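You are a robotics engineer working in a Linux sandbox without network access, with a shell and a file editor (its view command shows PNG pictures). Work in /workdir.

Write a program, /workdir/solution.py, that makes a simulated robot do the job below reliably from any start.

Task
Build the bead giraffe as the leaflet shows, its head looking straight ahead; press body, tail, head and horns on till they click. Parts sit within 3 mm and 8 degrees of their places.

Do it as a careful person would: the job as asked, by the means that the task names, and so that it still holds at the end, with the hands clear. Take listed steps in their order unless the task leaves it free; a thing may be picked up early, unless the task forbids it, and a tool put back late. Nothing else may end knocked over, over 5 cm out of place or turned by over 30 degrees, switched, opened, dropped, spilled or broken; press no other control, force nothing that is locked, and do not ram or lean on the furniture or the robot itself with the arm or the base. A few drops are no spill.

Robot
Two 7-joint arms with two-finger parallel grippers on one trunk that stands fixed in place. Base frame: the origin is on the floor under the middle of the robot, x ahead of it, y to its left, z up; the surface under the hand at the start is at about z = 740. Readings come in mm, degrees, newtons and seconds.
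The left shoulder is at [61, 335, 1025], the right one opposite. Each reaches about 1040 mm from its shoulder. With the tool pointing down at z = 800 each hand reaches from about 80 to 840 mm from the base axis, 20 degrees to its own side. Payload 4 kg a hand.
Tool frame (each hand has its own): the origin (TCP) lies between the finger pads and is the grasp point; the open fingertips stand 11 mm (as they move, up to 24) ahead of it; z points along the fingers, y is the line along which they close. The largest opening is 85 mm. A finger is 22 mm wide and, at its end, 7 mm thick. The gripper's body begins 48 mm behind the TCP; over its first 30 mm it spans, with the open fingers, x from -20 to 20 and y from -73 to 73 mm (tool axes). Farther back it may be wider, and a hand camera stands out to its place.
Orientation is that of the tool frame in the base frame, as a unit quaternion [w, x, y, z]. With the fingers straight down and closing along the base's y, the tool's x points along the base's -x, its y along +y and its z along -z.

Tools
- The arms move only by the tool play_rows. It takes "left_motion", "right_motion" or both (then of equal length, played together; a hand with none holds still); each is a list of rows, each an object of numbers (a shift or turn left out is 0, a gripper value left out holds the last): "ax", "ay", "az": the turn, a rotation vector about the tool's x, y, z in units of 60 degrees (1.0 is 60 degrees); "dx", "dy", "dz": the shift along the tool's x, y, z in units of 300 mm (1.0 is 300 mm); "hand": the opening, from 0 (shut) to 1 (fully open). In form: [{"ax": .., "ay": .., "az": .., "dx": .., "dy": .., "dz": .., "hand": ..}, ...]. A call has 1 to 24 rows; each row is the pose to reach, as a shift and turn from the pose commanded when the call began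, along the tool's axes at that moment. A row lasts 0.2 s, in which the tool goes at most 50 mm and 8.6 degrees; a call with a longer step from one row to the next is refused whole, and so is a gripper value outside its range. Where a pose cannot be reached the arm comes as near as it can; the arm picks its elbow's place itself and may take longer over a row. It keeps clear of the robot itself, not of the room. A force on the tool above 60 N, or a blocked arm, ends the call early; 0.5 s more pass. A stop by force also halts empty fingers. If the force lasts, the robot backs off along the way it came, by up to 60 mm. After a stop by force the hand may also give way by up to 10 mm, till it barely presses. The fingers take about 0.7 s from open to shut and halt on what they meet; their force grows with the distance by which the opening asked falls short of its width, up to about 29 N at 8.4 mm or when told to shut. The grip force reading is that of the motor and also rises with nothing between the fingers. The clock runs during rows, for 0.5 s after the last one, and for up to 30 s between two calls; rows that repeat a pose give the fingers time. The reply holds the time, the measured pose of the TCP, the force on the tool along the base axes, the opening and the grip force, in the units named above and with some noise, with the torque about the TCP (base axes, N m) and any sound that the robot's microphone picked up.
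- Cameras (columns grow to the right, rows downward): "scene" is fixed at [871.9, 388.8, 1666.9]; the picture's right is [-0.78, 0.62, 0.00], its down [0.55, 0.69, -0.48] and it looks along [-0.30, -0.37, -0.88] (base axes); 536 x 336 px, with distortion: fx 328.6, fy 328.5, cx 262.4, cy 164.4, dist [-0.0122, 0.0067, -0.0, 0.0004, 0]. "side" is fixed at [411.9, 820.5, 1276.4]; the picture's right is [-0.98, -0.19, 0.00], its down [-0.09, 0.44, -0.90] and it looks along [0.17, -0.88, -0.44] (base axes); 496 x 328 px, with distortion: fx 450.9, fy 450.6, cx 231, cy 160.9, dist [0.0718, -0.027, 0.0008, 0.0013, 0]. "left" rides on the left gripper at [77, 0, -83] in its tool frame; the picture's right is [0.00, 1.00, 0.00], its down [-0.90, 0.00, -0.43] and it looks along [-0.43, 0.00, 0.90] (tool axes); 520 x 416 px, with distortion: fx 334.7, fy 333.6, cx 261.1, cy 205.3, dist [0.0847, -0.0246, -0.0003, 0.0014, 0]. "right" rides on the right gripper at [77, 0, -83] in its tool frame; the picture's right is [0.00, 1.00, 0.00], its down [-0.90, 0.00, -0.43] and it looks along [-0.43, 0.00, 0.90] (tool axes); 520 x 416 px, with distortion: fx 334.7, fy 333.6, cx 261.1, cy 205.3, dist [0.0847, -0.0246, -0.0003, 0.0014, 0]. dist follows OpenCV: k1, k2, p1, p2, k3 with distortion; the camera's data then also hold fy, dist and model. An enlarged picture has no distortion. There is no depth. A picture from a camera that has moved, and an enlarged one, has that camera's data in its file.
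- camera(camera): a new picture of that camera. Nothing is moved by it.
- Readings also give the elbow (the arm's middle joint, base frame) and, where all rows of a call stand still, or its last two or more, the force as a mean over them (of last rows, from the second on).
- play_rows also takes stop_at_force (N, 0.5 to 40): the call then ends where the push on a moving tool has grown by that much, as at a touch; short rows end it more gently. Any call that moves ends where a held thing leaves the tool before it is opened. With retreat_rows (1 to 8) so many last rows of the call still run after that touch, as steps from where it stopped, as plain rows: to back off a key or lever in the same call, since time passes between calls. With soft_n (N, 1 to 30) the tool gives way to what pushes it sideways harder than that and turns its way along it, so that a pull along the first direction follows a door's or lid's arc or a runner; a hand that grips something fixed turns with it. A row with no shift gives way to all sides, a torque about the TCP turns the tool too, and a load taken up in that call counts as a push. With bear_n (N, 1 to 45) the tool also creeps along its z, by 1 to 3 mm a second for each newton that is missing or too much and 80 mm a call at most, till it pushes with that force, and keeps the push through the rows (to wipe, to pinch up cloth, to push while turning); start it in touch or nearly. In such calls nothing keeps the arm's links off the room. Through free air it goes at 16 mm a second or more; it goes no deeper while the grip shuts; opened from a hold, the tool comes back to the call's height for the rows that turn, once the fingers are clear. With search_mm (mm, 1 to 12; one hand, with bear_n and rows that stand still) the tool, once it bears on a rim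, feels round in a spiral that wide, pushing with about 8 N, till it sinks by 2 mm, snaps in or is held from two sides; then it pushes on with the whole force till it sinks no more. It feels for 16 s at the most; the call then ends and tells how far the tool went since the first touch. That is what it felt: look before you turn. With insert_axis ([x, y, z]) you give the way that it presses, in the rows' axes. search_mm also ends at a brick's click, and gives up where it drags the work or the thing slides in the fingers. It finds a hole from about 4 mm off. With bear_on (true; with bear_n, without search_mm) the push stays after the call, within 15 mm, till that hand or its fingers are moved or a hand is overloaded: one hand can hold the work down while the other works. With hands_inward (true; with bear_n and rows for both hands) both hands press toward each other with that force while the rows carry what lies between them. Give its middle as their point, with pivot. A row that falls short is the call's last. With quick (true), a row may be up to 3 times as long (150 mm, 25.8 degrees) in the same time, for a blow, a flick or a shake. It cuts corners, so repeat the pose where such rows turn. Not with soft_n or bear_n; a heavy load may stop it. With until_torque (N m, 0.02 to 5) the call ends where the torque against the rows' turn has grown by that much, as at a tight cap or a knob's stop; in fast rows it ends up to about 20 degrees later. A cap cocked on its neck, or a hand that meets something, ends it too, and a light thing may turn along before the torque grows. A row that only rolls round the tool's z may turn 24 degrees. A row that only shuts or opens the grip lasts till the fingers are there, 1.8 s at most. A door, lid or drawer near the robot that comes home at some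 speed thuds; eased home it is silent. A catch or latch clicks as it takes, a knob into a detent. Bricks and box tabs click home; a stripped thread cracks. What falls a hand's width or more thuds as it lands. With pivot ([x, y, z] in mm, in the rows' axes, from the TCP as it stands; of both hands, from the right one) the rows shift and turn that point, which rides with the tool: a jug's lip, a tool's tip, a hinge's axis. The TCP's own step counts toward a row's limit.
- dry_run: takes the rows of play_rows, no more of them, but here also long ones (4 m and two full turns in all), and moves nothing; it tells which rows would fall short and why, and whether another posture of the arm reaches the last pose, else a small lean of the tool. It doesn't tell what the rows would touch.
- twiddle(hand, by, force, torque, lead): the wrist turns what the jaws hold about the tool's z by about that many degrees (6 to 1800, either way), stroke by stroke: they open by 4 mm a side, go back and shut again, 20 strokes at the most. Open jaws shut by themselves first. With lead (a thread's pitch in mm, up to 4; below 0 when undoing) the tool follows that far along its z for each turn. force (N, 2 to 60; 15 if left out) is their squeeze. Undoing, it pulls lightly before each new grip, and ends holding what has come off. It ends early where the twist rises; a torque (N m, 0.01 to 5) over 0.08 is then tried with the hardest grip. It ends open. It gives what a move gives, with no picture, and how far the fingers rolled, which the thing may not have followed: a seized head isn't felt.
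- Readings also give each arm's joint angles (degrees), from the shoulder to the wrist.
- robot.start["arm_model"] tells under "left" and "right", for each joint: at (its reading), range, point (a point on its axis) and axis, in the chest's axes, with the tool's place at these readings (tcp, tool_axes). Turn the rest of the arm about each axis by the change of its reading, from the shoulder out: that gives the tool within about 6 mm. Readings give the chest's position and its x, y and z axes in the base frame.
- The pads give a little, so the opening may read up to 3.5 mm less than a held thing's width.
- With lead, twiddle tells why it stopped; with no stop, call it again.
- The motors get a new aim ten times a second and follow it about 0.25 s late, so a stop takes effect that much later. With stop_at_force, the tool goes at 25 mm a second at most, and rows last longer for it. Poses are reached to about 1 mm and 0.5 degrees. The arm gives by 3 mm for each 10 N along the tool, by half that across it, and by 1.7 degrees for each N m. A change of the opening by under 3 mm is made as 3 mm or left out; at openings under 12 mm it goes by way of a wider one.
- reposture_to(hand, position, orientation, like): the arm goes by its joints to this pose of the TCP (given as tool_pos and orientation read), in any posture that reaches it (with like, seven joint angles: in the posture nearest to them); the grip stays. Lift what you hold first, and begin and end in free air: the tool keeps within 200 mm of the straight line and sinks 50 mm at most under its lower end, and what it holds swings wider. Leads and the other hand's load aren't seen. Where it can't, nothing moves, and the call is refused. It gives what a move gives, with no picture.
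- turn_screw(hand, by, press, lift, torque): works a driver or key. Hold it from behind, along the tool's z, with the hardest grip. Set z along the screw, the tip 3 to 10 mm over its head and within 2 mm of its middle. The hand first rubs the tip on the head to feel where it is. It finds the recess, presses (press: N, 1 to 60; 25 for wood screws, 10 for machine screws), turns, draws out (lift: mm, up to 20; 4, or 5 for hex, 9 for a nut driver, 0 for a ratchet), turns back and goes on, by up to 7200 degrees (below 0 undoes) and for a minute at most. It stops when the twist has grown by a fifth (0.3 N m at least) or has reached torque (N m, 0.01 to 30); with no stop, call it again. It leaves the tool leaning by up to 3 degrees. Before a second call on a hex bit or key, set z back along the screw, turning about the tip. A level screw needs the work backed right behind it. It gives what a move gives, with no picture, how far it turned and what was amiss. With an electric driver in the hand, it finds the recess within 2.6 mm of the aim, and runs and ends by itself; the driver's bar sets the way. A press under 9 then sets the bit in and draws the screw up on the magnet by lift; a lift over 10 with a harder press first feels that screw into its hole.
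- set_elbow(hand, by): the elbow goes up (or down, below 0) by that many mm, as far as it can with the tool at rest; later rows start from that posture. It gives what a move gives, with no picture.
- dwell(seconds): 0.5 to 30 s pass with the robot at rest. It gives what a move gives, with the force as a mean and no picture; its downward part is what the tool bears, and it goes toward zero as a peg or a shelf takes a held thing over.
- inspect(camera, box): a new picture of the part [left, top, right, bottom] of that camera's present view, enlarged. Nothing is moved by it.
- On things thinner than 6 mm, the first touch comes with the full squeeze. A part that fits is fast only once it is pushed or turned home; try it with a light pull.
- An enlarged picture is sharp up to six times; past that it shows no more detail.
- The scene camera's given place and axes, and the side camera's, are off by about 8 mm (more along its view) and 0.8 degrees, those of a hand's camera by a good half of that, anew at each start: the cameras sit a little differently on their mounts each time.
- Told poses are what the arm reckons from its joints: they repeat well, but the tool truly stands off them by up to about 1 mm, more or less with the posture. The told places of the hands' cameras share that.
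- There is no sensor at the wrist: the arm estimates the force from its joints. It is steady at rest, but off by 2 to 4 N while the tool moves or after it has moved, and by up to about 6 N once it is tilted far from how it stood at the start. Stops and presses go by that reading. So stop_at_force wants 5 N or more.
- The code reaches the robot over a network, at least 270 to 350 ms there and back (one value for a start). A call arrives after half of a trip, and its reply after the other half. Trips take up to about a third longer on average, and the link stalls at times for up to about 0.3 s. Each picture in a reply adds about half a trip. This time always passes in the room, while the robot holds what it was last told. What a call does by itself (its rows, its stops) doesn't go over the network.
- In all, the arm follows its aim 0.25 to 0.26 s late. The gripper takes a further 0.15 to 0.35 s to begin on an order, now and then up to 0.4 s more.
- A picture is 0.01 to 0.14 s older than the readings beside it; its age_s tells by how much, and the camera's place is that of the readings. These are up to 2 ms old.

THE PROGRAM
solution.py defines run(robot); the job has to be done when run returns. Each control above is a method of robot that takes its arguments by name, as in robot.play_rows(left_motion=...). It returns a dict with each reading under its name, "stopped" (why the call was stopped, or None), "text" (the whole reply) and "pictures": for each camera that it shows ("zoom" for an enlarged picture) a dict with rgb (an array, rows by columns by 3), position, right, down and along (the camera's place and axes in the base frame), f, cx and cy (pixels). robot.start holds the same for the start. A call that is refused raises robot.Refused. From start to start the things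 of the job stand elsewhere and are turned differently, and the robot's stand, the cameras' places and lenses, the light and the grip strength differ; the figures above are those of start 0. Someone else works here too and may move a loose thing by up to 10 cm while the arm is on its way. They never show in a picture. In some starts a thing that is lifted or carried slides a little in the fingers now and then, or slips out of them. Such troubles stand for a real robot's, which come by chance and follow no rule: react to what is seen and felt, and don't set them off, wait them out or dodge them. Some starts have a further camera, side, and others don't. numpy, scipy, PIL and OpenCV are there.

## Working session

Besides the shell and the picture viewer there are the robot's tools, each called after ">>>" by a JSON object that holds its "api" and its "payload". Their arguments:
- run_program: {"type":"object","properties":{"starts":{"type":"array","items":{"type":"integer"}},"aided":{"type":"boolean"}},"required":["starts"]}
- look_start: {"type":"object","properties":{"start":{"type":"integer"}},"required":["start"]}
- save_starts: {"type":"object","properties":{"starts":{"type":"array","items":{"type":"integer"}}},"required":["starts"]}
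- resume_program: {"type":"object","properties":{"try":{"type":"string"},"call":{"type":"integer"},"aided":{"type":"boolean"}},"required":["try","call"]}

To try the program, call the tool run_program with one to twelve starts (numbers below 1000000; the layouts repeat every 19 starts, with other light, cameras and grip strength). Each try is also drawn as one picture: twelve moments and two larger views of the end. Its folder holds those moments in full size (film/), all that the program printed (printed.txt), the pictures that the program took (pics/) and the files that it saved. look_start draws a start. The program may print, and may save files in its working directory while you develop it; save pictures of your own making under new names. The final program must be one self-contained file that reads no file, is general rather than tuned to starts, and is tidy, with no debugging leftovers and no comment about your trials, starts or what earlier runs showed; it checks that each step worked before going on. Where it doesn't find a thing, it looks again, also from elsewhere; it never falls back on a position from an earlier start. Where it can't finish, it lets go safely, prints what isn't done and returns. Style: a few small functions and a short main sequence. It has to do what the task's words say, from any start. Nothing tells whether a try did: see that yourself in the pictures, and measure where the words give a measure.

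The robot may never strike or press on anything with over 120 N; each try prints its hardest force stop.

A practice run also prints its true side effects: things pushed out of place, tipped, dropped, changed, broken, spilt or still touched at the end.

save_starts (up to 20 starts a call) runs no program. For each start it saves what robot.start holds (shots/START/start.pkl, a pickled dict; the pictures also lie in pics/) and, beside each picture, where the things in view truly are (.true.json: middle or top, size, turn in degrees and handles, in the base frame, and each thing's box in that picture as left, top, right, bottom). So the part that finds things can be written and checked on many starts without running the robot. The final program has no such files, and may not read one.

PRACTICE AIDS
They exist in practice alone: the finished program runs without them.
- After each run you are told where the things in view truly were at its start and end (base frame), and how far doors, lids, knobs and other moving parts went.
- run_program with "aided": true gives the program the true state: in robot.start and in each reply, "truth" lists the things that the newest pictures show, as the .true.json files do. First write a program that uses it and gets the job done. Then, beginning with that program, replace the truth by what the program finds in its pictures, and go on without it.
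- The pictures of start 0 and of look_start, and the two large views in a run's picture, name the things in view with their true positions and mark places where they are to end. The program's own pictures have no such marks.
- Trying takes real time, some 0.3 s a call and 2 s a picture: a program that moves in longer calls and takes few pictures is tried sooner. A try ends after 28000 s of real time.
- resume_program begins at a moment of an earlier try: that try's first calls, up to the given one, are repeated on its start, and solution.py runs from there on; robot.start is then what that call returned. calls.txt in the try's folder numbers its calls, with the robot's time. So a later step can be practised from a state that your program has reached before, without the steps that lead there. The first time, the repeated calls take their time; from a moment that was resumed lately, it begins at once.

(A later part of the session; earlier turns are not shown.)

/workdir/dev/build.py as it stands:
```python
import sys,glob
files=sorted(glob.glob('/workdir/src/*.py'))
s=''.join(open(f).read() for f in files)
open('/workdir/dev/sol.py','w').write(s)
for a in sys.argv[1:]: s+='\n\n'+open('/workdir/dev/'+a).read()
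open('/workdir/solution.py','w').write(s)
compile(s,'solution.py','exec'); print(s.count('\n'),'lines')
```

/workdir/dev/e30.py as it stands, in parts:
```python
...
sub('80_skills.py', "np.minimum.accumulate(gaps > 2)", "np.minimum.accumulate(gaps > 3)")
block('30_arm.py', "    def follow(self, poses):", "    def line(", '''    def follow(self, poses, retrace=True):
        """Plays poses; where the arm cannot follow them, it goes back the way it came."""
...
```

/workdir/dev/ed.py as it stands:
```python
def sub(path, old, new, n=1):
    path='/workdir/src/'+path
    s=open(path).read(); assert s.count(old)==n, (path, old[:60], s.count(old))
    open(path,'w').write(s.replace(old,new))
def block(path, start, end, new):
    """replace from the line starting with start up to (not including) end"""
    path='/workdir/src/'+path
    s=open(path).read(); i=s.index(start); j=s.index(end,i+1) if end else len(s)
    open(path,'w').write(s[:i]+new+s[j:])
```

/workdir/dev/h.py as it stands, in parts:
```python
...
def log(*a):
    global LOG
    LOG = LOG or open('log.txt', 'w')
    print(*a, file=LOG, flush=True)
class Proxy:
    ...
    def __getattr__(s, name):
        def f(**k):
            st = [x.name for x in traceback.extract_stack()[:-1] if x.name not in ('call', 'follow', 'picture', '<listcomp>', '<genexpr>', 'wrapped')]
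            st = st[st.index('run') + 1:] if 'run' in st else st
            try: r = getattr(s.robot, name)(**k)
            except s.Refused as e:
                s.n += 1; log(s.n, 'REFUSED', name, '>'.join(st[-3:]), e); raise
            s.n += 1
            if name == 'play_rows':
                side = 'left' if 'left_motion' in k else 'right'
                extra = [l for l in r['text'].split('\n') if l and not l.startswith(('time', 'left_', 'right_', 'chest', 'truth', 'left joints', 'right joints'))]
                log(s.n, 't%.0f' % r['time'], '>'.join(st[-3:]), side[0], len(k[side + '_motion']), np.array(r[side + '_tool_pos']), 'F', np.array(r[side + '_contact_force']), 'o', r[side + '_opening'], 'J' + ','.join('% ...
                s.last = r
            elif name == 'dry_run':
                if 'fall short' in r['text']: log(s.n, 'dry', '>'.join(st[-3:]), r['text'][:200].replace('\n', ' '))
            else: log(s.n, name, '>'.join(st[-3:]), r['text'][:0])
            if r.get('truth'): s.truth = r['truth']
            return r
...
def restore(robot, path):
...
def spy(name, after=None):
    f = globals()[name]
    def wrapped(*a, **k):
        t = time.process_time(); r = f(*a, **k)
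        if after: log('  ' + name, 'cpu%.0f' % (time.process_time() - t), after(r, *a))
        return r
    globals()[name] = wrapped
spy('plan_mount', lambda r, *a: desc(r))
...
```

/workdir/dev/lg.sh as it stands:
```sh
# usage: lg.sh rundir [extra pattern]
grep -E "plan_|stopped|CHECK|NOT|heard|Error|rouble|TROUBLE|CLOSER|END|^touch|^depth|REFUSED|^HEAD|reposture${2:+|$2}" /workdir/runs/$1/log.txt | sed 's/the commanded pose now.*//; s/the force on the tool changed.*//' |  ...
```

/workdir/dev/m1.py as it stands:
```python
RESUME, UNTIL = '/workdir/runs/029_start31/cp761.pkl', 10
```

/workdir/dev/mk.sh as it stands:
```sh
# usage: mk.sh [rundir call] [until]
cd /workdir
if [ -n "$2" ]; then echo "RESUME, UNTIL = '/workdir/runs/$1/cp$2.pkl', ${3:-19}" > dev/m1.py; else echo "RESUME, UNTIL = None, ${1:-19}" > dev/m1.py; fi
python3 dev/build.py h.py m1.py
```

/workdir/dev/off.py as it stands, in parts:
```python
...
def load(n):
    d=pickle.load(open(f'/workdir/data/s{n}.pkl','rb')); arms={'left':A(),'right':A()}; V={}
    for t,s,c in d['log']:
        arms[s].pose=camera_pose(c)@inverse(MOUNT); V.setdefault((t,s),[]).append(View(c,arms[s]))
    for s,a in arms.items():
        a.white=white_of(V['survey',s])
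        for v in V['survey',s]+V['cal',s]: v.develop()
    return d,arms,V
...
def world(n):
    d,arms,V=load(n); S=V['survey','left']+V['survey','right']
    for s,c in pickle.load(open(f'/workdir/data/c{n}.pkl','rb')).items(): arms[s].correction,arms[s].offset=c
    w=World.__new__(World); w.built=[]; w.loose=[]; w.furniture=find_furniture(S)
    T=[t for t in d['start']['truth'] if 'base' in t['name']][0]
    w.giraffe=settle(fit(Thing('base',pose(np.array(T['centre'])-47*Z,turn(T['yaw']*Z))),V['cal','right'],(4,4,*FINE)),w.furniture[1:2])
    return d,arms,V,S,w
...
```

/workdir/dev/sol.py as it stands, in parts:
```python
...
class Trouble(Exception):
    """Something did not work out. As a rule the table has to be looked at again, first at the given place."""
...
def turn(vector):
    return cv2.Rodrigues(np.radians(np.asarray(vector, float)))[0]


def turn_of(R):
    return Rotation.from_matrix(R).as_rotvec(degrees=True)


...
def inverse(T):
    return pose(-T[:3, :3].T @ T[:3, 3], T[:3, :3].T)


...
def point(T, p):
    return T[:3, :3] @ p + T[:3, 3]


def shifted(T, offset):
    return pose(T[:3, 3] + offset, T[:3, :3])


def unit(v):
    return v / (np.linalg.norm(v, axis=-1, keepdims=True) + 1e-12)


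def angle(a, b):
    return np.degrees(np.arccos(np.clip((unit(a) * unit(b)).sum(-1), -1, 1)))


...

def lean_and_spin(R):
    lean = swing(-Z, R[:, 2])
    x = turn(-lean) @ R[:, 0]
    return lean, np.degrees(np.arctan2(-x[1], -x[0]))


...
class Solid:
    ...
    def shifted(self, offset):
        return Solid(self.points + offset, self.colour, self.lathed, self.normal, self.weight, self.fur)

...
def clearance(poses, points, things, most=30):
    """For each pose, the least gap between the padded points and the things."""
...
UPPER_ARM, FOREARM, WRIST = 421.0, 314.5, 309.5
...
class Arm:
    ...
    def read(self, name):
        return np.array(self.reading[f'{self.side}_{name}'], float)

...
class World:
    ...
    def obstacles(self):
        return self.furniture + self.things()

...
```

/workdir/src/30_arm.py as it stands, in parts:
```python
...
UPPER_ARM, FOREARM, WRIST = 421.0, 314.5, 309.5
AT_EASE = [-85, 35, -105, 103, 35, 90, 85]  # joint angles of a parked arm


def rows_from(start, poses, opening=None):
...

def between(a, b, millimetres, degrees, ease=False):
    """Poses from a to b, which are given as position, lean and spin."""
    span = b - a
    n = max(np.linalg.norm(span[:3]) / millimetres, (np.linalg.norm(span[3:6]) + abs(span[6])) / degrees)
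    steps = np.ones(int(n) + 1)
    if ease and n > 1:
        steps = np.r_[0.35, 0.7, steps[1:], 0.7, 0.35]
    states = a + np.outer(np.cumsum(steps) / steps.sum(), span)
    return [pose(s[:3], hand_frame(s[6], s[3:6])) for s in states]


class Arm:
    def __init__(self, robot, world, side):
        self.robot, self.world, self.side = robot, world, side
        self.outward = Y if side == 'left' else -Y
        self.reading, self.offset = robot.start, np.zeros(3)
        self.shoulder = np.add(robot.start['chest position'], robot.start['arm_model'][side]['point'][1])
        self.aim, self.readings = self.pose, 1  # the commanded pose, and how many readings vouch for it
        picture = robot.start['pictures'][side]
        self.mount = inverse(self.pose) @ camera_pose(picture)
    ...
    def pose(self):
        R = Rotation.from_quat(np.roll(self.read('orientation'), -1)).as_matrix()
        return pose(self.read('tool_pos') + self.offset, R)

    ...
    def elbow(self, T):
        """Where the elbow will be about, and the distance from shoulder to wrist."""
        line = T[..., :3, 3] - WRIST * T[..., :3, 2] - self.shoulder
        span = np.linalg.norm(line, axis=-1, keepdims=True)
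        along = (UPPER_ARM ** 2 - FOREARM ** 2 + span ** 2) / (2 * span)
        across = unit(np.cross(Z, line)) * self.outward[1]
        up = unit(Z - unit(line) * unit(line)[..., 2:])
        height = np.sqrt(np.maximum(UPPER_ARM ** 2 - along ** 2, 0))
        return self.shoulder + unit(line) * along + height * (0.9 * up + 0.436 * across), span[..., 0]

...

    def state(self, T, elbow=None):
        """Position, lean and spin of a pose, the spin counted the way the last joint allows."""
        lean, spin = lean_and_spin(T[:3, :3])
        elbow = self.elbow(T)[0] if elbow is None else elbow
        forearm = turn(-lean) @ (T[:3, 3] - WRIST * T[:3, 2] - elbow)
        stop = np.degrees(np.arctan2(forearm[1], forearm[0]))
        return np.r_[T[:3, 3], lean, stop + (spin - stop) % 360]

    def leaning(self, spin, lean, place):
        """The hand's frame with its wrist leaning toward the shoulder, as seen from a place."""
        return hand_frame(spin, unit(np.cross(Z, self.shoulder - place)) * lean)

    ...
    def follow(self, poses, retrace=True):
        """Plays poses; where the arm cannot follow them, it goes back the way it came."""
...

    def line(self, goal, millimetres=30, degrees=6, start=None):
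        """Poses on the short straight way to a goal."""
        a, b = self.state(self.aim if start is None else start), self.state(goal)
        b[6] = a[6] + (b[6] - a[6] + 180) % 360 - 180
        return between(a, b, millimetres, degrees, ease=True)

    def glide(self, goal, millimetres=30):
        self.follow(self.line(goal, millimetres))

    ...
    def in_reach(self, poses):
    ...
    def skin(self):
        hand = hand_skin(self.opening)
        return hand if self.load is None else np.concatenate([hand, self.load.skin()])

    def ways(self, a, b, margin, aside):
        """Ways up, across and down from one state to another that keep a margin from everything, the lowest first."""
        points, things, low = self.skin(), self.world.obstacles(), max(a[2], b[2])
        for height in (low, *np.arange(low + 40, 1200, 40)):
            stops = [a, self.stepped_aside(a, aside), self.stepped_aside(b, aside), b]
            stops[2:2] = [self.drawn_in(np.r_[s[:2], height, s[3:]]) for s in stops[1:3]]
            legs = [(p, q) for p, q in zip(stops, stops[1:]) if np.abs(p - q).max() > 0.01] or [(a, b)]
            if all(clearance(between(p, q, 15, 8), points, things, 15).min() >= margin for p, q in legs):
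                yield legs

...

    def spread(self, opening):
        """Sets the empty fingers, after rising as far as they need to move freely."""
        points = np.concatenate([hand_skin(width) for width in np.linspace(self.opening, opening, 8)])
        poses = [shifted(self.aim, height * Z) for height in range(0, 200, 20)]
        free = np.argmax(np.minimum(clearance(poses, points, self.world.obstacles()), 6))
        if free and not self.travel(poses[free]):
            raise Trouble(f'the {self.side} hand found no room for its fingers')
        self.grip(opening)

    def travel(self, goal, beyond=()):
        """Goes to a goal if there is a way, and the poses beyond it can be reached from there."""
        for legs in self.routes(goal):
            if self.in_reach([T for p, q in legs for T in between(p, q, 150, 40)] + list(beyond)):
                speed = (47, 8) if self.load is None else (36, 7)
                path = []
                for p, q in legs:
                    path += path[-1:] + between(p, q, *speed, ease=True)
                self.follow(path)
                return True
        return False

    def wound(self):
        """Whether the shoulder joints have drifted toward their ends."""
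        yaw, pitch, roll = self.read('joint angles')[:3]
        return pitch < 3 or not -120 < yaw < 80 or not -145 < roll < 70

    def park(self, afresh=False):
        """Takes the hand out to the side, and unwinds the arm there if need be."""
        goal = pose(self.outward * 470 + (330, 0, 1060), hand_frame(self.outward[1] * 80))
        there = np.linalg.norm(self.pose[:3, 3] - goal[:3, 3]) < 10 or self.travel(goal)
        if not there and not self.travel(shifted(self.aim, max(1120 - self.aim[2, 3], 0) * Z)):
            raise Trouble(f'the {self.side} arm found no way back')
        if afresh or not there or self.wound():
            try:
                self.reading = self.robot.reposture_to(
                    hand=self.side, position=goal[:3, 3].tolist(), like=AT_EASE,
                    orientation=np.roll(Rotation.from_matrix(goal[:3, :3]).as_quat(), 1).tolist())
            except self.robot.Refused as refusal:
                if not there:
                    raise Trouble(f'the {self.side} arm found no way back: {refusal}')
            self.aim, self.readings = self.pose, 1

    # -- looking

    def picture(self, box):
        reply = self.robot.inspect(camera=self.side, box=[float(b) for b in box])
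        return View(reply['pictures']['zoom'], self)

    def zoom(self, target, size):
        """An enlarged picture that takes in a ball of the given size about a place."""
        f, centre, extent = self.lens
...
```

```bash
cd /workdir/dev && cat > o22.py <<'EOF'
import pickle,glob,numpy as np
from scipy.spatial.transform import Rotation
np.set_printoptions(precision=1,suppress=True,linewidth=200)
exec(open('sol.py').read())
rows=[]
for f in sorted(glob.glob('/workdir/runs/02[5-9]*/cp*.pkl')):
    d=pickle.load(open(f,'rb'))
    for a,s in zip(d['arms'],('left','right')):
        r=a['reading']; q=np.array(r[s+'_joint angles']); sg=1 if s=='left' else -1
        S=np.array([60,sg*335,1024.7]); E=np.array(r[s+'_elbow']); R=Rotation.from_quat(np.roll(r[s+'_orientation'],-1)).as_matrix(); P=np.array(r[s+'_tool_pos'])
        W=P-WRIST*R[:,2]; l=unit(W-S); up=unit(Z-l*l[2]); ac=unit(np.cross(Z,l))*sg
        sw=np.degrees(np.arctan2((E-S)@ac,(E-S)@up))
        fa=unit(W-E); e=unit(np.cross(E-S,fa)); dd=np.cross(e,fa); z=R[:,2]; loc=fa@R
        j5=np.degrees(np.arctan2(z@e,z@dd)); j6=angle(fa,z); j7=np.degrees(np.arctan2(loc[1],loc[0]))
        rows.append((sg,*P,sw,*q,j5,j6,j7,np.degrees(np.arcsin(l[2]))))
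A=np.unique(np.round(rows),axis=0)
A=A[np.abs(A[:,2])<440]
print(len(A)); print('swivel pct',np.percentile(A[:,4],[1,5,25,50,75,95,99]))
np.random.seed(0)
for r in A[np.random.choice(len(A),24,replace=False)]: print(r[:4],'sw',r[4],'q',r[5:12],'model',r[12:15],'elev',r[15])
EOF
python3 o22.py
```

```text
355
swivel pct [-60.1 -12.   20.   38.   54.   68.   74.9]
[  -1.  361.  164. 1022.] sw 40.0 q [ 40.  47. -50.  53.  34.  93.  12.] model [-35.  93.  11.] elev 28.0
[  -1.  588.   23. 1024.] sw 14.0 q [  22.   44.  -17.   48.    2.   82. -125.] model [  -3.   82. -127.] elev 27.0
[   1.  571.  111. 1027.] sw 16.0 q [  -4.   29.  -28.   79.   -3.   61. -128.] model [ -3.  61. 129.] elev 31.0
[  1. 400.  68. 887.] sw 38.0 q [  2.  42. -59. 101.  41.  63.  14.] model [ 41.  64. -13.] elev 21.0
[  -1.  540.  -30. 1064.] sw 20.0 q [  21.   39.  -26.   50.   16.   94. -116.] model [ -17.   94. -117.] elev 31.0
[  1. 440. 131. 905.] sw 52.0 q [-15.  49. -75. 100.  49.  72.  77.] model [ 48.  73. -76.] elev 24.0
[  -1.  583.  -77. 1025.] sw 35.0 q [  9.  45. -44.  52.  30.  92.  48.] model [-30.  92.  47.] elev 28.0
[ -1. 459.   1. 939.] sw 41.0 q [ 10.  45. -57.  80.  38.  75. -54.] model [-38.  76. -55.] elev 23.0
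[  -1.  408. -153. 1057.] sw 4.0 q [  18.   12.  -11.   91.    2.   78. -105.] model [  -3.   78. -106.] elev 41.0
[  1. 569. -12. 893.] sw 68.0 q [ 10.  67. -75.  58.  62.  90. 100.] model [ 63.  92. -99.] elev 16.0
[ -1. 390. -25. 967.] sw 33.0 q [-16.  28. -78. 120.  59.  39.  62.] model [-58.  40.  61.] elev 35.0
[  1. 654.  40. 892.] sw 66.0 q [  9.  69. -70.  42.  62.  93.  81.] model [ 62.  94. -80.] elev 15.0
[   1.  452.  115. 1018.] sw 59.0 q [-14.  46. -86.  85.  46.  91.  79.] model [ 46.  92. -78.] elev 34.0
[  1. 560. 124. 912.] sw 38.0 q [ -3.  48. -51.  77.  37.  72. -24.] model [37. 73. 25.] elev 20.0
[  -1.  587. -126. 1025.] sw 43.0 q [ -2.  46. -56.  57.  36.  92.  47.] model [-37.  92.  46.] elev 29.0
[  1. 387.  19. 886.] sw 39.0 q [   8.   43.  -59.   98.   41.   63. -110.] model [ 41.  64. 111.] elev 21.0
[  -1.  587. -126. 1025.] sw 15.0 q [  12.   38.  -20.   58.   12.   86. -104.] model [ -13.   86. -105.] elev 29.0
[  1. 550. -61. 892.] sw 61.0 q [ 17.  65. -68.  54.  57.  88. 100.] model [ 57.  89. -99.] elev 16.0
[ -1. 503.  78. 976.] sw 35.0 q [  8.  38. -56.  92.  52.  45.  77.] model [-53.  46.  76.] elev 26.0
[ -1. 643.  -6. 892.] sw 66.0 q [ 13.  68. -72.  54.  75.  90.  87.] model [-75.  91.  87.] elev 15.0
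[   1.  362.  154. 1019.] sw 10.0 q [ -6.  12. -44. 102.   8.  70. -53.] model [ 8. 70. 55.] elev 41.0
[  1. 572.  95. 892.] sw 64.0 q [ -5.  63. -75.  72.  59.  86. 118.] model [  59.   87. -118.] elev 17.0
[  -1.  445.   21. 1058.] sw 12.0 q [  32.   31.  -18.   64.    9.   86. -124.] model [ -10.   87. -125.] elev 33.0
[   1.  452.  115. 1019.] sw 39.0 q [-10.  35. -66.  85.  32.  82. -13.] model [32. 82. 14.] elev 34.0
```

```bash
cd /workdir/dev && cat > e31.py <<'EOF'
from ed import *
block('10_geometry.py', "def lean_and_spin(R):", None, '''def straight(a, b):
    """The straight path from one pose to another, as a function of the share that is gone."""
    way = turn_of(b[:3, :3] @ a[:3, :3].T)
    return lambda share: pose(a[:3, 3] + share * (b - a)[:3, 3], turn(share * way) @ a[:3, :3])


def sampled(path, millimetres, degrees, ease=False):
    """Poses along a path that lie no farther apart than this."""
    shares = np.linspace(0, 1, 13)
    poses = np.array([path(share) for share in shares])
    shifts = np.linalg.norm(np.diff(poses[:, :3, 3], axis=0), axis=1)
    turns = np.linalg.norm(turn_of(poses[1:, :3, :3] @ poses[:-1, :3, :3].transpose(0, 2, 1)), axis=1)
    gone = np.r_[0, np.cumsum(np.maximum(shifts / millimetres, turns / degrees) + 1e-6)]
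    steps = np.ones(int(gone[-1]) + 1)
    if ease and gone[-1] > 1:
        steps = np.r_[0.35, 0.7, steps[1:], 0.7, 0.35]
    return [path(share) for share in np.interp(np.cumsum(steps) / steps.sum() * gone[-1], gone, shares)]


''')
block('30_arm.py', "def between(a, b", "class Arm:", "")
sub('30_arm.py', "AT_EASE = [-85, 35, -105, 103, 35, 90, 85]  # joint angles of a parked arm\n",
    "AT_EASE = [-85, 35, -105, 103, 35, 90, 85]  # joint angles of a parked arm\nFLANGE = pose(WRIST * Z, turn(180 * Z))  # the tool as seen from the wrist's last joint\n")
sub('30_arm.py', "np.maximum(UPPER_ARM ** 2 - along ** 2, 0))", "np.maximum(UPPER_ARM ** 2 - along ** 2, 100))")
block('30_arm.py', "    def state(self, T, elbow=None):", "    def leaning(", '''    def forearm(self, T):
        """The forearm's frame at the wrist, as it will be about when the hand is at a pose."""
        elbow, wrist = self.elbow(T)[0], point(T, -WRIST * Z)
        along, hinge = unit(wrist - elbow), unit(np.cross(elbow - self.shoulder, wrist - elbow))
        return pose(wrist, np.c_[np.cross(hinge, along), hinge, along])

    def posture(self, angles):
        """The hand's pose at these joint angles."""
        model, T = self.robot.start['arm_model'][self.side], pose(self.robot.start['chest position'])
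        for p, axis, by in zip(np.array(model['point']), np.array(model['axis']), np.subtract(angles, model['at'])):
            T = T @ pose(p, turn(by * axis)) @ pose(-p)
        return T @ pose(model['tcp'], Rotation.from_matrix(np.transpose(model['tool_axes'])).as_matrix())

''')
block('30_arm.py', "    def line(self, goal", "    def glide(", '''    def line(self, goal, millimetres=30):
        return sampled(straight(self.aim, goal), millimetres, 6, ease=True)

''')
block('30_arm.py', "    def ways(self", "    def spread(", '''    def sweep(self, a, b, turns):
        """The path on which the wrist goes straight and its three joints turn evenly, with so many more turns of the last."""
        forearm = straight(self.forearm(a), self.forearm(b))
        start, end = (Rotation.from_matrix((inverse(forearm(share)) @ T @ FLANGE)[:3, :3]).as_euler('ZYZ', degrees=True)
                      for share, T in enumerate((a, b)))
        joints = self.read('joint angles')[4:] * (self.outward[1], 1, self.outward[1])
        if joints[1] < 0:
            start = start * (1, -1, 1) + (180, 0, 180)
        start = joints + (start - joints + 180) % 360 - 180
        change = end + (0, 0, 360 * turns) - start
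        bend = max(min(abs(change[0]) / 2, 55) - start[1] - change[1] / 2, 0) * (start[1] > 0)  # a straight wrist may flip over

        def path(share):
            first, middle, last = start + share * change + (0, bend * np.sin(np.pi * share), 0)
            return forearm(share) @ pose(R=turn(first * Z) @ turn(middle * Y) @ turn(last * Z)) @ FLANGE

        return path if abs(start[2] + change[2]) < 215 or start[1] < 0 else None

    def ways(self, goal, turns, margin, aside):
        """Ways up, across and down to a goal that keep a margin from everything, the lowest first."""
        points, things, low = self.skin(), self.world.obstacles(), max(self.aim[2, 3], goal[2, 3])
        for height in (low, *np.arange(low + 40, 1200, 40)):
            stops = [self.aim, self.stepped_aside(self.aim, aside), self.stepped_aside(goal, aside), goal]
            stops[2:2] = [self.drawn_in(shifted(T, (height - T[2, 3]) * Z)) for T in stops[1:3]]
            legs = [self.sweep(a, b, turns) if i == 2 else straight(a, b)
                    for i, (a, b) in enumerate(zip(stops, stops[1:])) if i == 2 or not np.allclose(a, b)]
            if all(legs) and all(clearance(sampled(leg, 15, 8), points, things, 15).min() >= margin for leg in legs):
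                yield legs

    def routes(self, goal):
        """A few ways to a goal for each sense in which the hand can turn; narrow ones only if there are no others."""
        room = clearance([self.aim, goal], self.skin(), self.world.obstacles()).min() - 1
        for turns in (0, 1, -1):
            for margin, aside in ((12, 0), (5, 50), (3, 0)):
                legs = None
                for legs in itertools.islice(self.ways(goal, turns, min(margin, room), aside), 0, 10, 2):
                    yield legs
                if legs:
                    break

    def stepped_aside(self, T, by):
        """The pose, moved away from the giraffe if that is near."""
        away = (T[:3, 3] - self.world.giraffe.centre) * (1, 1, 0) if self.world.giraffe else 999 * X
        return shifted(T, by * unit(away) * (np.linalg.norm(away) < 250))

    def drawn_in(self, T):
        """The pose, moved toward the shoulder if it lies beyond the arm's length."""
        while self.elbow(T)[1] > 726 and T[0, 3] > 300:
            T = shifted(T, 8 * unit(self.shoulder - T[:3, 3]) * (1, 1, 0))
        return T

''')
block('30_arm.py', "    def travel(self", "    # -- looking", '''    def travel(self, goal, beyond=()):
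        """Goes to a goal if there is a way, and the poses beyond it can be reached from there."""
        for legs in self.routes(goal):
            if self.in_reach([T for leg in legs for T in sampled(leg, 100, 25)] + list(beyond)):
                speed = (44, 7.6) if self.load is None else (36, 7)
                path = []
                for leg in legs:
                    path += path[-1:] + sampled(leg, *speed, ease=True)
                self.follow(path)
                return True
        return False

    def wound(self):
        """Whether the shoulder joints have drifted toward their ends, or the wrist has flipped over."""
        yaw, pitch, roll, _, _, bend, _ = self.read('joint angles')
        return pitch < 3 or not -120 < yaw < 80 or not -145 < roll < 70 or bend < 0

    def reposture(self, angles):
        T = self.posture(angles)
        quaternion = np.roll(Rotation.from_matrix(T[:3, :3]).as_quat(), 1)
        try:
            self.reading = self.robot.reposture_to(hand=self.side, position=T[:3, 3].tolist(),
                                                   orientation=quaternion.tolist(), like=[float(a) for a in angles])
        except self.robot.Refused:
            return False
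        self.aim, self.readings = self.pose, 1
        return True

    def unwind(self):
        """Takes the joints to their ease, at once or in steps that keep the hand high and in front."""
        steps = np.linspace(self.read('joint angles'), AT_EASE, 5)[1:]
        free = all((self.posture(angles)[:3, 3] * (1, self.outward[1], 1) > (150, 100, 1020)).all() for angles in steps)
        return self.reposture(AT_EASE) or free and all(map(self.reposture, steps))

    def park(self, afresh=False):
        """Takes the hand out to the side, and unwinds the arm there if need be."""
        goal = self.posture(AT_EASE)
        if np.linalg.norm(self.pose[:3, 3] - goal[:3, 3]) < 10 or self.travel(goal):
            if afresh or self.wound():
                self.unwind()
        elif not (self.travel(shifted(self.aim, max(1120 - self.aim[2, 3], 0) * Z)) and self.unwind()):
            raise Trouble(f'the {self.side} arm found no way back')

''')
EOF
python3 e31.py && cd .. && grep -n "between(\|\.state(\|lean_and_spin" src/*.py; python3 dev/build.py && cat > dev/o23.py <<'EOF'
exec(open('sol.py').read()); UNTIL=99; RESUME=None
exec(open('h.py').read())
LOG=sys.stdout
import glob
for f in ['../runs/029_start31/cp761.pkl','../runs/029_start33/cp434.pkl','../runs/029_start31/cp803.pkl']:
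    w=restore(None,f)
    print(START['chest position'], START['chest axes'])
    for a in w.arms:
        T=a.posture(a.read('joint angles')); print(a.side,'FK err',(T-a.pose)[:3,3],turn_of(T[:3,:3]@a.pose[:3,:3].T),'ease',a.posture(AT_EASE)[:3,3],a.posture(AT_EASE)[:3,:3].round(2).tolist())
        g=a.posture(AT_EASE)
        p=a.sweep(a.aim,g,0); print('  ends',np.abs(p(0)-a.aim).max().round(4),np.abs(p(1)-g).max().round(4), a.read('joint angles'))
        S=sampled(p,44,7.6,True); P=np.array([a.aim]+S)
        print('  n',len(S),'max step',np.linalg.norm(np.diff(P[:,:3,3],axis=0),axis=1).max().round(1),max(np.linalg.norm(turn_of(x[:3,:3]@y[:3,:3].T)) for x,y in zip(P,P[1:])).round(2),'tilt',angle(P[::4,:3,2],-Z),'z',P[::4,2,3])
        t=time.time(); r=next(a.routes(g),None); print('  route',r and len(r),round(time.time()-t,2))
EOF
cd dev; python3 o23.py
```

```text
1787 lines
[0.1, 0.3, 1024.8] [[1.0, 0.0, 0.0], [0.0, 1.0, 0.0], [0.0, 0.0, 1.0]]
left FK err [1.1 0.2 0.3] [0. 0. 0.] ease [ 342.6  442.4 1054.9] [[-0.34, -0.94, -0.03], [-0.94, 0.34, 0.04], [-0.03, 0.04, -1.0]]
  ends 0.0 0.0 [-99.2  25.1 -99.1 102.6  25.2  82.3  95.5]
  n 5 max step 9.9 3.23 tilt [0.  2.3] z [1060.  1055.4]
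  route 2 0.01
right FK err [-0.3  0.5  0.2] [0. 0. 0.] ease [ 342.5 -441.9 1054.9] [[-0.34, 0.94, -0.03], [0.94, 0.34, -0.04], [-0.03, -0.04, -1.0]]
  ends 0.0 0.0 [  11.4   19.8  -34.9  103.4   16.9   46.1 -123.5]
  n 28 max step 19.3 7.0 tilt [15.  13.2 11.1  9.1  7.2  5.3  3.4  2.6] z [ 970.1  978.8  990.9 1003.7 1016.9 1030.3 1044.1 1054.9]
  route 2 0.01
[-0.0, -0.1, 1025.0] [[1.0, 0.0, 0.0], [0.0, 1.0, 0.0], [0.0, 0.0, 1.0]]
left FK err [ 1.  -0.3  0.4] [ 0.  0. -0.] ease [ 342.5  442.1 1055. ] [[-0.34, -0.94, -0.03], [-0.94, 0.34, 0.04], [-0.03, 0.04, -1.0]]
  ends 0.0 0.0 [ -91.7   38.5 -109.2  102.6   36.2   91.5   79.1]
  n 5 max step 10.0 3.22 tilt [0.  2.3] z [1060.2 1055.6]
  route 2 0.01
right FK err [-0.8  0.4  0.5] [0.  0.1 0. ] ease [ 342.3 -442.2 1055.1] [[-0.34, 0.94, -0.03], [0.94, 0.34, -0.04], [-0.03, -0.04, -1.0]]
  ends 0.0 0.0 [   5.8   51.6  -29.    59.4   27.8   59.8 -103.3]
  n 27 max step 21.4 7.22 tilt [15.  12.9 10.2  7.7  5.4  3.4  2.4] z [ 905.5  922.1  944.7  968.1  992.1 1016.8 1042. ]
  route 2 0.01
[0.1, 0.3, 1024.8] [[1.0, 0.0, 0.0], [0.0, 1.0, 0.0], [0.0, 0.0, 1.0]]
left FK err [1.1 0.2 0.3] [0. 0. 0.] ease [ 342.6  442.4 1054.9] [[-0.34, -0.94, -0.03], [-0.94, 0.34, 0.04], [-0.03, 0.04, -1.0]]
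  ends 0.0 0.0 [-99.2  25.1 -99.1 102.6  25.2  82.3  95.5]
  n 5 max step 9.9 3.23 tilt [0.  2.3] z [1060.  1055.4]
  route 2 0.0
right FK err [-0.5 -0.1  0.1] [-0.  -0.1 -0. ] ease [ 342.5 -441.9 1054.9] [[-0.34, 0.94, -0.03], [0.94, 0.34, -0.04], [-0.03, -0.04, -1.0]]
  ends 0.0 0.0 [  56.2   64.5   86.2   70.6  116.5 -117.5 -175.2]
  n 42 max step 39.5 7.58 tilt [22.6 26.9 39.4 54.1 67.2 74.9 73.6 62.5 45.  25.2  6. ] z [ 935.6  954.1 1003.1 1073.9 1149.6 1204.6 1213.8 1174.8 1114.6 1067.8 1053. ]
  route 2 0.03
```

```bash
cd /workdir/dev && cat > e32.py <<'EOF'
from ed import *
block('30_arm.py', "    def sweep(self", "    def ways(", '''    def sweep(self, a, b, turns):
        """The path on which the wrist goes straight and its three joints turn evenly, the last one by further full turns."""
        forearm = straight(self.forearm(a), self.forearm(b))
        start, end = (Rotation.from_matrix((inverse(forearm(share)) @ T @ FLANGE)[:3, :3]).as_euler('ZYZ', degrees=True)
                      for share, T in enumerate((a, b)))
        start = wrist_near(start, self.read('joint angles')[4:] * (self.outward[1], 1, self.outward[1]))
        flipped = start[1] < 0
        if flipped or abs(end[0] - start[0]) > 330:
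            end = wrist_near(end, start)
        end[2] = wrapped(end[2]) + 360 * turns
        detour = 0 if flipped else max(min(abs(end[0] - start[0]), 110) - start[1] - end[1], 0) / 2  # a straight wrist may flip

        def path(share):
            first, bend, last = start + share * (end - start) + detour * np.sin(np.pi * share) * Y
            return forearm(share) @ pose(R=turn(first * Z) @ turn(bend * Y) @ turn(last * Z)) @ FLANGE

        return path if flipped or abs(end[2]) < 215 else None

''')
sub('30_arm.py', "class Arm:", '''def wrapped(degrees):
    return (degrees + 180) % 360 - 180


def wrist_near(angles, others):
    """Of the wrist angles that give the same turn of the hand as these, the ones nearest to others."""
    alike = [others + wrapped(these - others) for these in (angles, angles * (1, -1, 1) + (180, 0, 180))]
    return min(alike, key=lambda these: np.abs(these - others) @ (1, 0.5, 0))


class Arm:''')
s=open('h.py').read()
s=s.replace("def wrapped(*a, **k):","def spied(*a, **k):").replace("globals()[name] = wrapped","globals()[name] = spied").replace("'<genexpr>', 'wrapped')","'<genexpr>', 'spied')")
open('h.py','w').write(s)
EOF
python3 e32.py && cd .. && python3 dev/build.py && (cd dev; python3 o23.py | tail -8) && bash dev/mk.sh 029_start31 761 12
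```

```text
1797 lines
left FK err [1.1 0.2 0.3] [0. 0. 0.] ease [ 342.6  442.4 1054.9] [[-0.34, -0.94, -0.03], [-0.94, 0.34, 0.04], [-0.03, 0.04, -1.0]]
  ends 0.0 0.0 [-99.2  25.1 -99.1 102.6  25.2  82.3  95.5]
  n 5 max step 9.9 3.23 tilt [0.  2.3] z [1060.  1055.4]
  route 2 0.01
right FK err [-0.5 -0.1  0.1] [-0.  -0.1 -0. ] ease [ 342.5 -441.9 1054.9] [[-0.34, 0.94, -0.03], [0.94, 0.34, -0.04], [-0.03, -0.04, -1.0]]
  ends 0.0 0.0 [  56.2   64.5   86.2   70.6  116.5 -117.5 -175.2]
  n 20 max step 25.4 6.74 tilt [22.6 18.8 13.8  8.9  4.3  2.6] z [ 935.6  952.3  976.2 1002.6 1031.4 1054.9]
  route 2 0.02
1950 lines
```

>>> {"api": "resume_program", "payload": {"try": "029_start31", "call": 761}}

```text
start 31: the program ran to its end; ended at 1728 s after 144 calls; force stops 0; side effects: none; picture: runs/032_start31/film.png
truly, at the start (base frame, mm): giraffe base middle [484.0, -86.0, 791.0], turned -156.0 degrees; hoof bead middle [612.0, 39.0, 754.0], turned -133.0 degrees; leg bead middle [709.0, 78.0, 768.0], turned -146.0 degrees; hoof bead middle [531.0, 81.0, 754.0], turned 63.0 degrees; leg bead middle [741.0, -9.0, 768.0], turned 138.0 degrees; hoof bead middle [462.0, -188.0, 748.0], turned -77.0 degrees; leg bead middle [639.0, -75.0, 768.0], turned -139.0 degrees; hoof bead middle [352.0, 61.0, 748.0], turned -146.0 degrees; leg bead middle [754.0, 29.0, 768.0], turned -145.0 degrees; neck bead middle [496.0, 28.0, 748.0], turned 2.0 degrees; neck bead middle [521.0, -197.0, 754.0], turned -81.0 degrees; neck bead middle [617.0, -35.0, 754.0], turned -15.0 degrees; neck bead middle [445.0, 63.0, 748.0], turned -102.0 degrees; neck bead middle [656.0, 53.0, 754.0], turned 106.0 degrees; neck bead middle [784.0, -79.0, 754.0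], turned -154.0 degrees; giraffe body middle [778.0, -285.0, 773.0], turned 70.0 degrees
truly, at the end (base frame, mm): giraffe base middle [400.0, -47.0, 787.0], turned -161.0 degrees; hoof bead middle [426.0, -23.0, 768.0], turned 94.0 degrees; leg bead middle [362.0, -40.0, 798.0], turned 71.0 degrees; hoof bead middle [435.0, -50.0, 768.0], turned -32.0 degrees; leg bead middle [435.0, -50.0, 798.0], turned -18.0 degrees; hoof bead middle [363.0, -40.0, 768.0], turned -27.0 degrees; leg bead middle [375.0, -76.0, 798.0], turned 131.0 degrees; hoof bead middle [374.0, -76.0, 768.0], turned -163.0 degrees; leg bead middle [426.0, -23.0, 798.0], turned 130.0 degrees; neck bead middle [368.0, -58.0, 866.0], turned -130.0 degrees; neck bead middle [521.0, -197.0, 754.0], turned -80.0 degrees; neck bead middle [617.0, -35.0, 754.0], turned -15.0 degrees; neck bead middle [368.0, -58.0, 882.0], turned -87.0 degrees; neck bead middle [656.0, 53.0, 754.0], turned 106.0 degrees; neck bead middle [784.0, -79.0, 754.0], turned -154.0 degrees; giraffe body middle [400.0, -47.0, 894.0], turned -161.0 degrees
Not done: stop; Not done: not put on: orange, yellow, orange, yellow, head, horn, horn
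```

```bash
cd /workdir && grep -v "fit \|inspect" runs/032_start31/log.txt | head -48 | cut -c1-170
```

```text
  plan_mount cpu0 r c1.1 w20 tip[-2.9  0.  12.8] lean54/30 b62 tail[ 714.2 -395.2  748.9] y-158.1 t84.1 s0.60
763 t1433 use>park>travel l 8 [ 343.4  441.9 1055.1] F [-0.9 -1.9 -0.3] o 28.8 J-90,24,-97,103,26,83,97 
764 t1435 pick>spread>grip r 3 [426.9 -39.6 970.3] F [ 1.  -1.6  1.2] o 36.8 J12,20,-35,103,17,46,-124 
766 t1441 mount>pick>travel r 20 [ 656.8 -387.1  867. ] F [ 0.4 -1.  -0.6] o 36.8 J-27,45,-33,125,156,45,-146 
767 t1443 mount>pick>travel r 4 [ 656.3 -387.   797. ] F [ 1.6 -0.5 -0.3] o 36.8 J-28,58,-34,124,161,56,-145 
769 t1445 mount>pick>glide r 6 [ 680.2 -393.   778.9] F [ 0.8 -0.7 -0.8] o 36.8 J-28,61,-33,119,162,53,-144 
770 t1448 mount>pick>feel r 10 [ 699.5 -395.2  765.1] F [-0.4 -0.1 -1.6] o 36.8 J-28,63,-33,115,163,51,-143 
771 t1450 mount>pick>grip r 3 [ 699.6 -395.4  765.5] F [-0.3 -0.2 -1.4] o 20.4 J-28,63,-33,115,163,51,-143 
772 t1453 mount>pick>glide r 7 [ 699.7 -394.4  790.1] F [ 1.3  0.2 -1.5] o 20.4 J-28,59,-33,116,161,48,-143 
774 t1459 engage>approach>travel r 20 [ 569.8 -261.3  880.7] F [ 1.  -1.8 -2.3] o 20.4 J-2,44,-36,86,45,70,-78 
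775 t1462 engage>approach>travel r 10 [450.4 -37.9 935.7] F [2.  0.6 0.6] o 20.4 J4,57,-54,62,18,94,-60 
777 t1465 line_up>visit>travel r 8 [485.7  -2.4 950.6] F [ 0.5 -0.2  0.6] o 20.4 J12,62,-52,44,18,104,-59 
LOAD tail 778 mouth [ 0.6 -0.6  0. ] turn [-0.2 -0.7 -0. ] m 0.58
780 t1471 line_up>visit>travel r 8 [450.3 -37.8 923.4] F [1.6 0.3 1.4] o 20.4 J4,58,-54,63,18,93,-61 
783 t1474 mount>engage>glide r 2 [449.6 -36.7 921.1] F [0.9 0.5 1. ] o 20.4 J5,58,-54,64,18,92,-61 
784 t1476 mount>engage>glide r 6 [449.  -37.1 907.7] F [1.6 0.8 0.7] o 20.4 J4,59,-53,65,19,90,-60 
785 t1480 mount>engage>feel r 18 [449.1 -37.  902.6] F [0.5 0.3 1.8] o 20.4 J4,59,-53,65,19,90,-60 stopped in row 12 (right hand): the force on the tool changed by as muc
depth tail (0, 0) -1.6 -1.6
786 t1482 mount>engage>glide r 6 [448.7 -37.3 921.1] F [ 2.5  0.2 -0.8] o 20.4 J5,58,-53,64,18,92,-60 
788 t1485 line_up>visit>travel r 8 [484.8  -2.3 950.9] F [1.  0.8 0.7] o 20.4 J12,61,-51,46,18,103,-59 
LOAD tail 789 mouth [1.1 0.4 0. ] turn [-0.  0.  0.] m 0.57
791 t1490 line_up>visit>travel r 8 [450.1 -37.6 924.6] F [1.3 0.9 0. ] o 20.4 J5,57,-53,63,18,92,-60 
794 t1493 mount>engage>glide r 2 [449.9 -37.6 922.2] F [1.3 0.4 1. ] o 20.4 J5,57,-52,64,18,92,-60 
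795 t1495 mount>engage>glide r 6 [450.3 -36.8 909.6] F [-0.2  0.8  0.2] o 20.4 J5,58,-52,64,18,90,-60 
796 t1498 mount>engage>feel r 18 [450.5 -36.4 902.7] F [0.6 1.3 1.3] o 20.4 J5,58,-52,65,18,89,-59 stopped in row 13 (right hand): the force on the tool changed by as muc
depth tail (0, 0) -0.0 -0.0
797 t1501 mount>engage>glide r 7 [450.2 -37.6 922.2] F [ 1.6  0.4 -2.2] o 20.4 J5,57,-52,63,17,93,-59 
799 t1504 line_up>visit>travel r 8 [485.7  -2.2 952.9] F [ 0.3  1.  -1. ] o 20.4 J13,61,-49,45,17,103,-58 
LOAD tail 800 mouth [ 1.3 -0.3  0. ] turn [-0.1 -0.2  0. ] m 0.60
802 t1509 line_up>visit>travel r 8 [450.8 -37.8 925.7] F [1.  0.9 0.2] o 20.4 J5,57,-51,63,17,92,-59 
805 t1512 mount>engage>glide r 2 [451.  -37.5 922.9] F [2.5 1.3 0.5] o 20.4 J5,57,-51,63,17,92,-59 
806 t1514 mount>engage>glide r 6 [450.5 -37.  909.9] F [1.1 0.  0.4] o 20.4 J5,58,-51,64,17,90,-59 
807 t1518 mount>engage>feel r 18 [450.8 -36.7 895.4] F [1.5 0.8 0.8] o 20.4 J5,58,-50,65,18,89,-59 
depth tail (0.8, 0) 7.6 7.6
808 t1519 build>mount>feel r 1 [450.7 -36.8 894.9] F [0.9 1.6 2.9] o 20.4 J5,58,-50,65,18,89,-59 
809 t1521 build>mount>glide r 2 [450.7 -36.8 894.9] F [1.  1.9 1.3] o 20.4 J5,58,-50,65,18,89,-59 
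810 t1523 mount>let_go>grip r 3 [450.7 -36.8 895. ] F [1.2 1.8 0.5] o 30.9 J5,58,-50,65,18,89,-59 
811 t1525 build>mount>glide r 7 [451.  -37.3 928. ] F [ 0.5  1.1 -1.1] o 30.9 J5,57,-52,63,17,93,-60 
812 t1527 press>spread>grip r 3 [451.  -37.3 927.9] F [ 0.6  1.1 -1.1] o 0.0 J5,57,-52,63,17,93,-60 
814 t1532 build>press>travel r 15 [434.2 -33.8 940.1] F [ 1.6 -1.  -1.6] o 0.0 J3,44,-64,88,40,74,-27 
817 t1536 build>press>glide r 7 [434.  -34.1 923.1] F [ 0.6 -1.  -0.2] o 0.0 J3,45,-63,90,41,71,-28 
818 t1540 build>press>feel r 21 [434.4 -34.3 912.7] F [ 0.7 -0.7  1.1] o 0.0 J4,45,-62,91,42,70,-28 stopped in row 17 (right hand): the force on the tool changed by as mu
touch [0.2 0.3 2.7]
819 t1542 build>press>push r 3 [434.4 -34.1 912.4] F [ 1.4 -1.4  5.9] o 0.0 J4,45,-62,91,42,70,-29 
820 t1543 build>press>push r 3 [434.9 -34.1 912. ] F [ 1.9 -0.8 11.2] o 0.0 J4,45,-62,91,42,70,-29 
821 t1544 build>press>push r 3 [434.5 -34.6 911.1] F [ 1.9 -2.4 15.1] o 0.0 J4,45,-62,91,42,69,-29 heard: snap
touch [0.3 0.  1.1] [ 1.9 -2.4 15.1]
822 t1547 build>press>glide r 8 [433.6 -35.1 939.3] F [ 1.9 -1.4 -2. ] o 0.0 J3,43,-63,88,39,73,-26 
```

```bash
cd /workdir && grep -n "^77[5-9] \|^78[01] " runs/031_start31/calls.txt; cat > dev/m2.py <<'EOF'
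RESUME, UNTIL = '/workdir/runs/029_start31/cp761.pkl', 10
def run(robot):
    world = restore(robot, RESUME); arm = world.arms[1]
    arm.reading = robot.start; arm.aim = arm.pose
    log(arm.read('joint angles'))
    rp = arm.reposture
    def spy_rp(angles):
        ok = rp(angles); log('  ->', ok, np.array(angles), arm.read('joint angles'), arm.pose[:3, 3]); return ok
    arm.reposture = spy_rp
    arm.park()
    log(arm.read('joint angles'), arm.wound())
EOF
python3 dev/build.py h.py m2.py
```

```text
775:775 1468.0 s play_rows
776:776 1469.6 s play_rows
777:777 1470.0 s dry_run
778:778 1474.8 s play_rows
779:779 1479.5 s play_rows
780:780 1480.3 s dry_run
781:781 1485.2 s play_rows
1960 lines
```

>>> {"api": "resume_program", "payload": {"try": "031_start31", "call": 775}}

```text
start 31: the program ran to its end; ended at 1478 s after 4 calls; force stops 0; side effects: gi tail is still touched; picture: runs/033_start31/film.png
truly, at the start (base frame, mm): giraffe base middle [484.0, -86.0, 791.0], turned -156.0 degrees; hoof bead middle [612.0, 39.0, 754.0], turned -133.0 degrees; leg bead middle [709.0, 78.0, 768.0], turned -146.0 degrees; hoof bead middle [531.0, 81.0, 754.0], turned 63.0 degrees; leg bead middle [741.0, -9.0, 768.0], turned 138.0 degrees; hoof bead middle [462.0, -188.0, 748.0], turned -77.0 degrees; leg bead middle [639.0, -75.0, 768.0], turned -139.0 degrees; hoof bead middle [352.0, 61.0, 748.0], turned -146.0 degrees; leg bead middle [754.0, 29.0, 768.0], turned -145.0 degrees; neck bead middle [496.0, 28.0, 748.0], turned 2.0 degrees; neck bead middle [521.0, -197.0, 754.0], turned -81.0 degrees; neck bead middle [617.0, -35.0, 754.0], turned -15.0 degrees; neck bead middle [445.0, 63.0, 748.0], turned -102.0 degrees; neck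 bead middle [656.0, 53.0, 754.0], turned 106.0 degrees; neck bead middle [784.0, -79.0, 754.0], turned -154.0 degrees; giraffe body middle [778.0, -285.0, 773.0], turned 70.0 degrees
truly, at the end (base frame, mm): giraffe base middle [399.0, -48.0, 787.0], turned -161.0 degrees; hoof bead middle [426.0, -24.0, 768.0], turned 93.0 degrees; leg bead middle [362.0, -40.0, 798.0], turned 71.0 degrees; hoof bead middle [435.0, -51.0, 768.0], turned -32.0 degrees; leg bead middle [435.0, -50.0, 798.0], turned -19.0 degrees; hoof bead middle [362.0, -40.0, 768.0], turned -27.0 degrees; leg bead middle [375.0, -76.0, 798.0], turned 131.0 degrees; hoof bead middle [374.0, -76.0, 768.0], turned -164.0 degrees; leg bead middle [426.0, -24.0, 798.0], turned 130.0 degrees; neck bead middle [496.0, 28.0, 748.0], turned 2.0 degrees; neck bead middle [521.0, -197.0, 754.0], turned -81.0 degrees; neck bead middle [617.0, -35.0, 754.0], turned -15.0 degrees; neck bead middle [445.0, 63.0, 748.0], turned -102.0 degrees; neck bead middle [656.0, 53.0, 754.0], turned 106.0 degrees; neck bead middle [784.0, -79.0, 754.0], turned -154.0 degrees; giraffe body middle [399.0, -48.0, 894.0], turned -161.0 degrees
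```

```bash
cd /workdir && cat runs/033_start31/log.txt | cut -c1-200; bash dev/mk.sh 029_start33 434 6
```

```text
[ 39.7  84.8  76.7 118.1  31.8 -66.7 -89.1]
763 t1473 park>travel r 20 [ 565.6 -509.3 1051. ] F [ 2.4  0.  -1.1] o 20.4 J45,55,113,110,105,-66,-69 
764 t1477 park>travel r 15 [ 340.4 -441.6 1053.1] F [ 0.4 -0.3 -0.7] o 20.4 J56,30,113,107,154,-85,-8 
765 REFUSED reposture_to unwind>spy_rp>reposture it found no way there; nothing moved
  -> False [ -85   35 -105  103   35   90   85] [ 56.2  30.5 112.8 106.8 154.2 -85.2  -8.5] [ 341.3 -442.  1053.1]
[ 56.2  30.5 112.8 106.8 154.2 -85.2  -8.5] True
1950 lines
```

>>> {"api": "resume_program", "payload": {"try": "029_start33", "call": 434}}

```text
start 33: the program ran to its end; ended at 1140 s after 218 calls; force stops 0; side effects: none; picture: runs/034_start33/film.png
truly, at the start (base frame, mm): giraffe base middle [535.0, -95.0, 793.0], turned -90.0 degrees; hoof bead middle [412.0, 4.0, 748.0], turned -43.0 degrees; leg bead middle [747.0, -132.0, 768.0], turned -122.0 degrees; hoof bead middle [451.0, -118.0, 750.0], turned -70.0 degrees; leg bead middle [651.0, -111.0, 768.0], turned -128.0 degrees; hoof bead middle [589.0, 132.0, 754.0], turned -2.0 degrees; leg bead middle [743.0, 107.0, 768.0], turned -153.0 degrees; hoof bead middle [445.0, 102.0, 748.0], turned 16.0 degrees; leg bead middle [654.0, 130.0, 768.0], turned -78.0 degrees; neck bead middle [346.0, -185.0, 748.0], turned -63.0 degrees; neck bead middle [475.0, -315.0, 754.0], turned -109.0 degrees; neck bead middle [529.0, 52.0, 754.0], turned 102.0 degrees; neck bead middle [395.0, -339.0, 748.0], turned 70.0 degrees; neck bead middle [612.0, 10.0, 754.0], turned 117.0 degrees; neck bead middle [624.0, -187.0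, 754.0], turned -165.0 degrees; giraffe body middle [721.0, -23.0, 783.0], turned -90.0 degrees
truly, at the end (base frame, mm): giraffe base middle [533.0, -94.0, 793.0], turned -90.0 degrees; hoof bead middle [552.0, -127.0, 774.0], turned 46.0 degrees; leg bead middle [514.0, -127.0, 804.0], turned 110.0 degrees; hoof bead middle [519.0, -61.0, 774.0], turned 6.0 degrees; leg bead middle [553.0, -127.0, 804.0], turned -144.0 degrees; hoof bead middle [548.0, -61.0, 774.0], turned -48.0 degrees; leg bead middle [743.0, 107.0, 768.0], turned -153.0 degrees; hoof bead middle [515.0, -127.0, 774.0], turned 12.0 degrees; leg bead middle [654.0, 130.0, 768.0], turned -78.0 degrees; neck bead middle [346.0, -185.0, 748.0], turned -63.0 degrees; neck bead middle [475.0, -315.0, 754.0], turned -109.0 degrees; neck bead middle [529.0, 52.0, 754.0], turned 102.0 degrees; neck bead middle [395.0, -339.0, 748.0], turned 70.0 degrees; neck bead middle [612.0, 10.0, 754.0], turned 117.0 degrees; neck bead middle [624.0, -187.0, 754.0], turned -165.0 degrees; giraffe body middle [721.0, -23.0, 783.0], turned -90.0 degrees
Not done: stop; Not done: not put on: leg, leg, body, tail, orange, yellow, orange, yellow, orange, yellow, head, horn, horn
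```

```bash
cd /workdir && bash dev/lg.sh 034_start33 "seen|hoof\[" | grep -v "fit fitted" | head -40
```

```text
435 inspect seen>zoom>zoom 
  fit seen hoof[519.6 -61.7 774. ] y-90.0 t0.0 s0.00 moved [0. 0. 0.] [0. 0. 0.] match 0.00
439 inspect seen>zoom>zoom 
  fit seen hoof[519.4 -61.7 774. ] y-90.0 t0.0 s0.00 moved [-0.1  0.1 -0. ] [ 0.  0. -0.] match 0.11
442 inspect seen>zoom>zoom 
  fit seen hoof[519.5 -61.7 774. ] y-90.0 t0.0 s0.00 moved [-0.1  0.1 -0. ] [ 0.  0. -0.] match 0.10
445 inspect seen>zoom>zoom 
  fit seen hoof[519.2 -61.9 774. ] y-90.0 t0.0 s0.00 moved [-0.4 -0.2 -0. ] [ 0. -0. -0.] match 0.08
TROUBLE no hoof is in sight
CLOSER [508.7 -68.5 774. ] 130 out ['hoof[508.7 -68.5 774. ] y-1.9 t0.0 s0.58'] in ['hoof[508.2 -69.2 774. ] y14.6 t0.0 s0.56']
    hoof[508.2 -69.2 774. ] y14.6 t0.0 s0.56
CHECKPOINT 563 looked
  plan_mount cpu10 l c1.6 w21 tip[ 7.4  0.  10.1] lean30/30 b60 hoof[508.2 -69.2 774. ] y14.6 t0.0 s0.56
567 reposture_to park>unwind>reposture 
  fit pick hoof[508.9 -68.6 774. ] y1.5 t0.0 s0.56 moved [ 0.8  0.6 -0. ] [0. 0. 1.] match 0.58
depth hoof (0, 0) 10.6 10.6
593 inspect seen>zoom>zoom 
  fit seen hoof[518.5 -61.9 773.9] y-90.2 t0.0 s0.00 moved [-1.  -0.  -0.1] [-0. -0.  0.] match 0.43
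CHECKPOINT 593 4 hoof
  plan_mount cpu0 r c0.0 w18 tip[ 0.  0. 22.] lean0/0 b31 leg[ 651.2 -110.9  768.5] y-9.8 t0.0 s0.72
depth leg (0, 0) 11.2 11.2
622 inspect seen>zoom>zoom 
  fit seen leg[ 552.5 -128.5  804.6] y-89.5 t0.0 s0.00 moved [ 0.4 -0.1  0.1] [-0. -0.  0.] match 0.89
CHECKPOINT 622 5 leg
  plan_mount cpu0 r c0.0 w18 tip[ 1.4  0.  22.1] lean10/10 b39 leg[ 746.2 -131.7  768.5] y-30.0 t0.0 s0.79
depth leg (0, 0) 10.8 10.8
649 inspect seen>zoom>zoom 
  fit seen leg[ 513.9 -126.8  804.4] y-89.4 t0.0 s0.00 moved [-0.3  1.3 -0.1] [-0. -0.  0.] match 0.82
CHECKPOINT 649 6 leg
END real 310 cpu 27 MB 267
```

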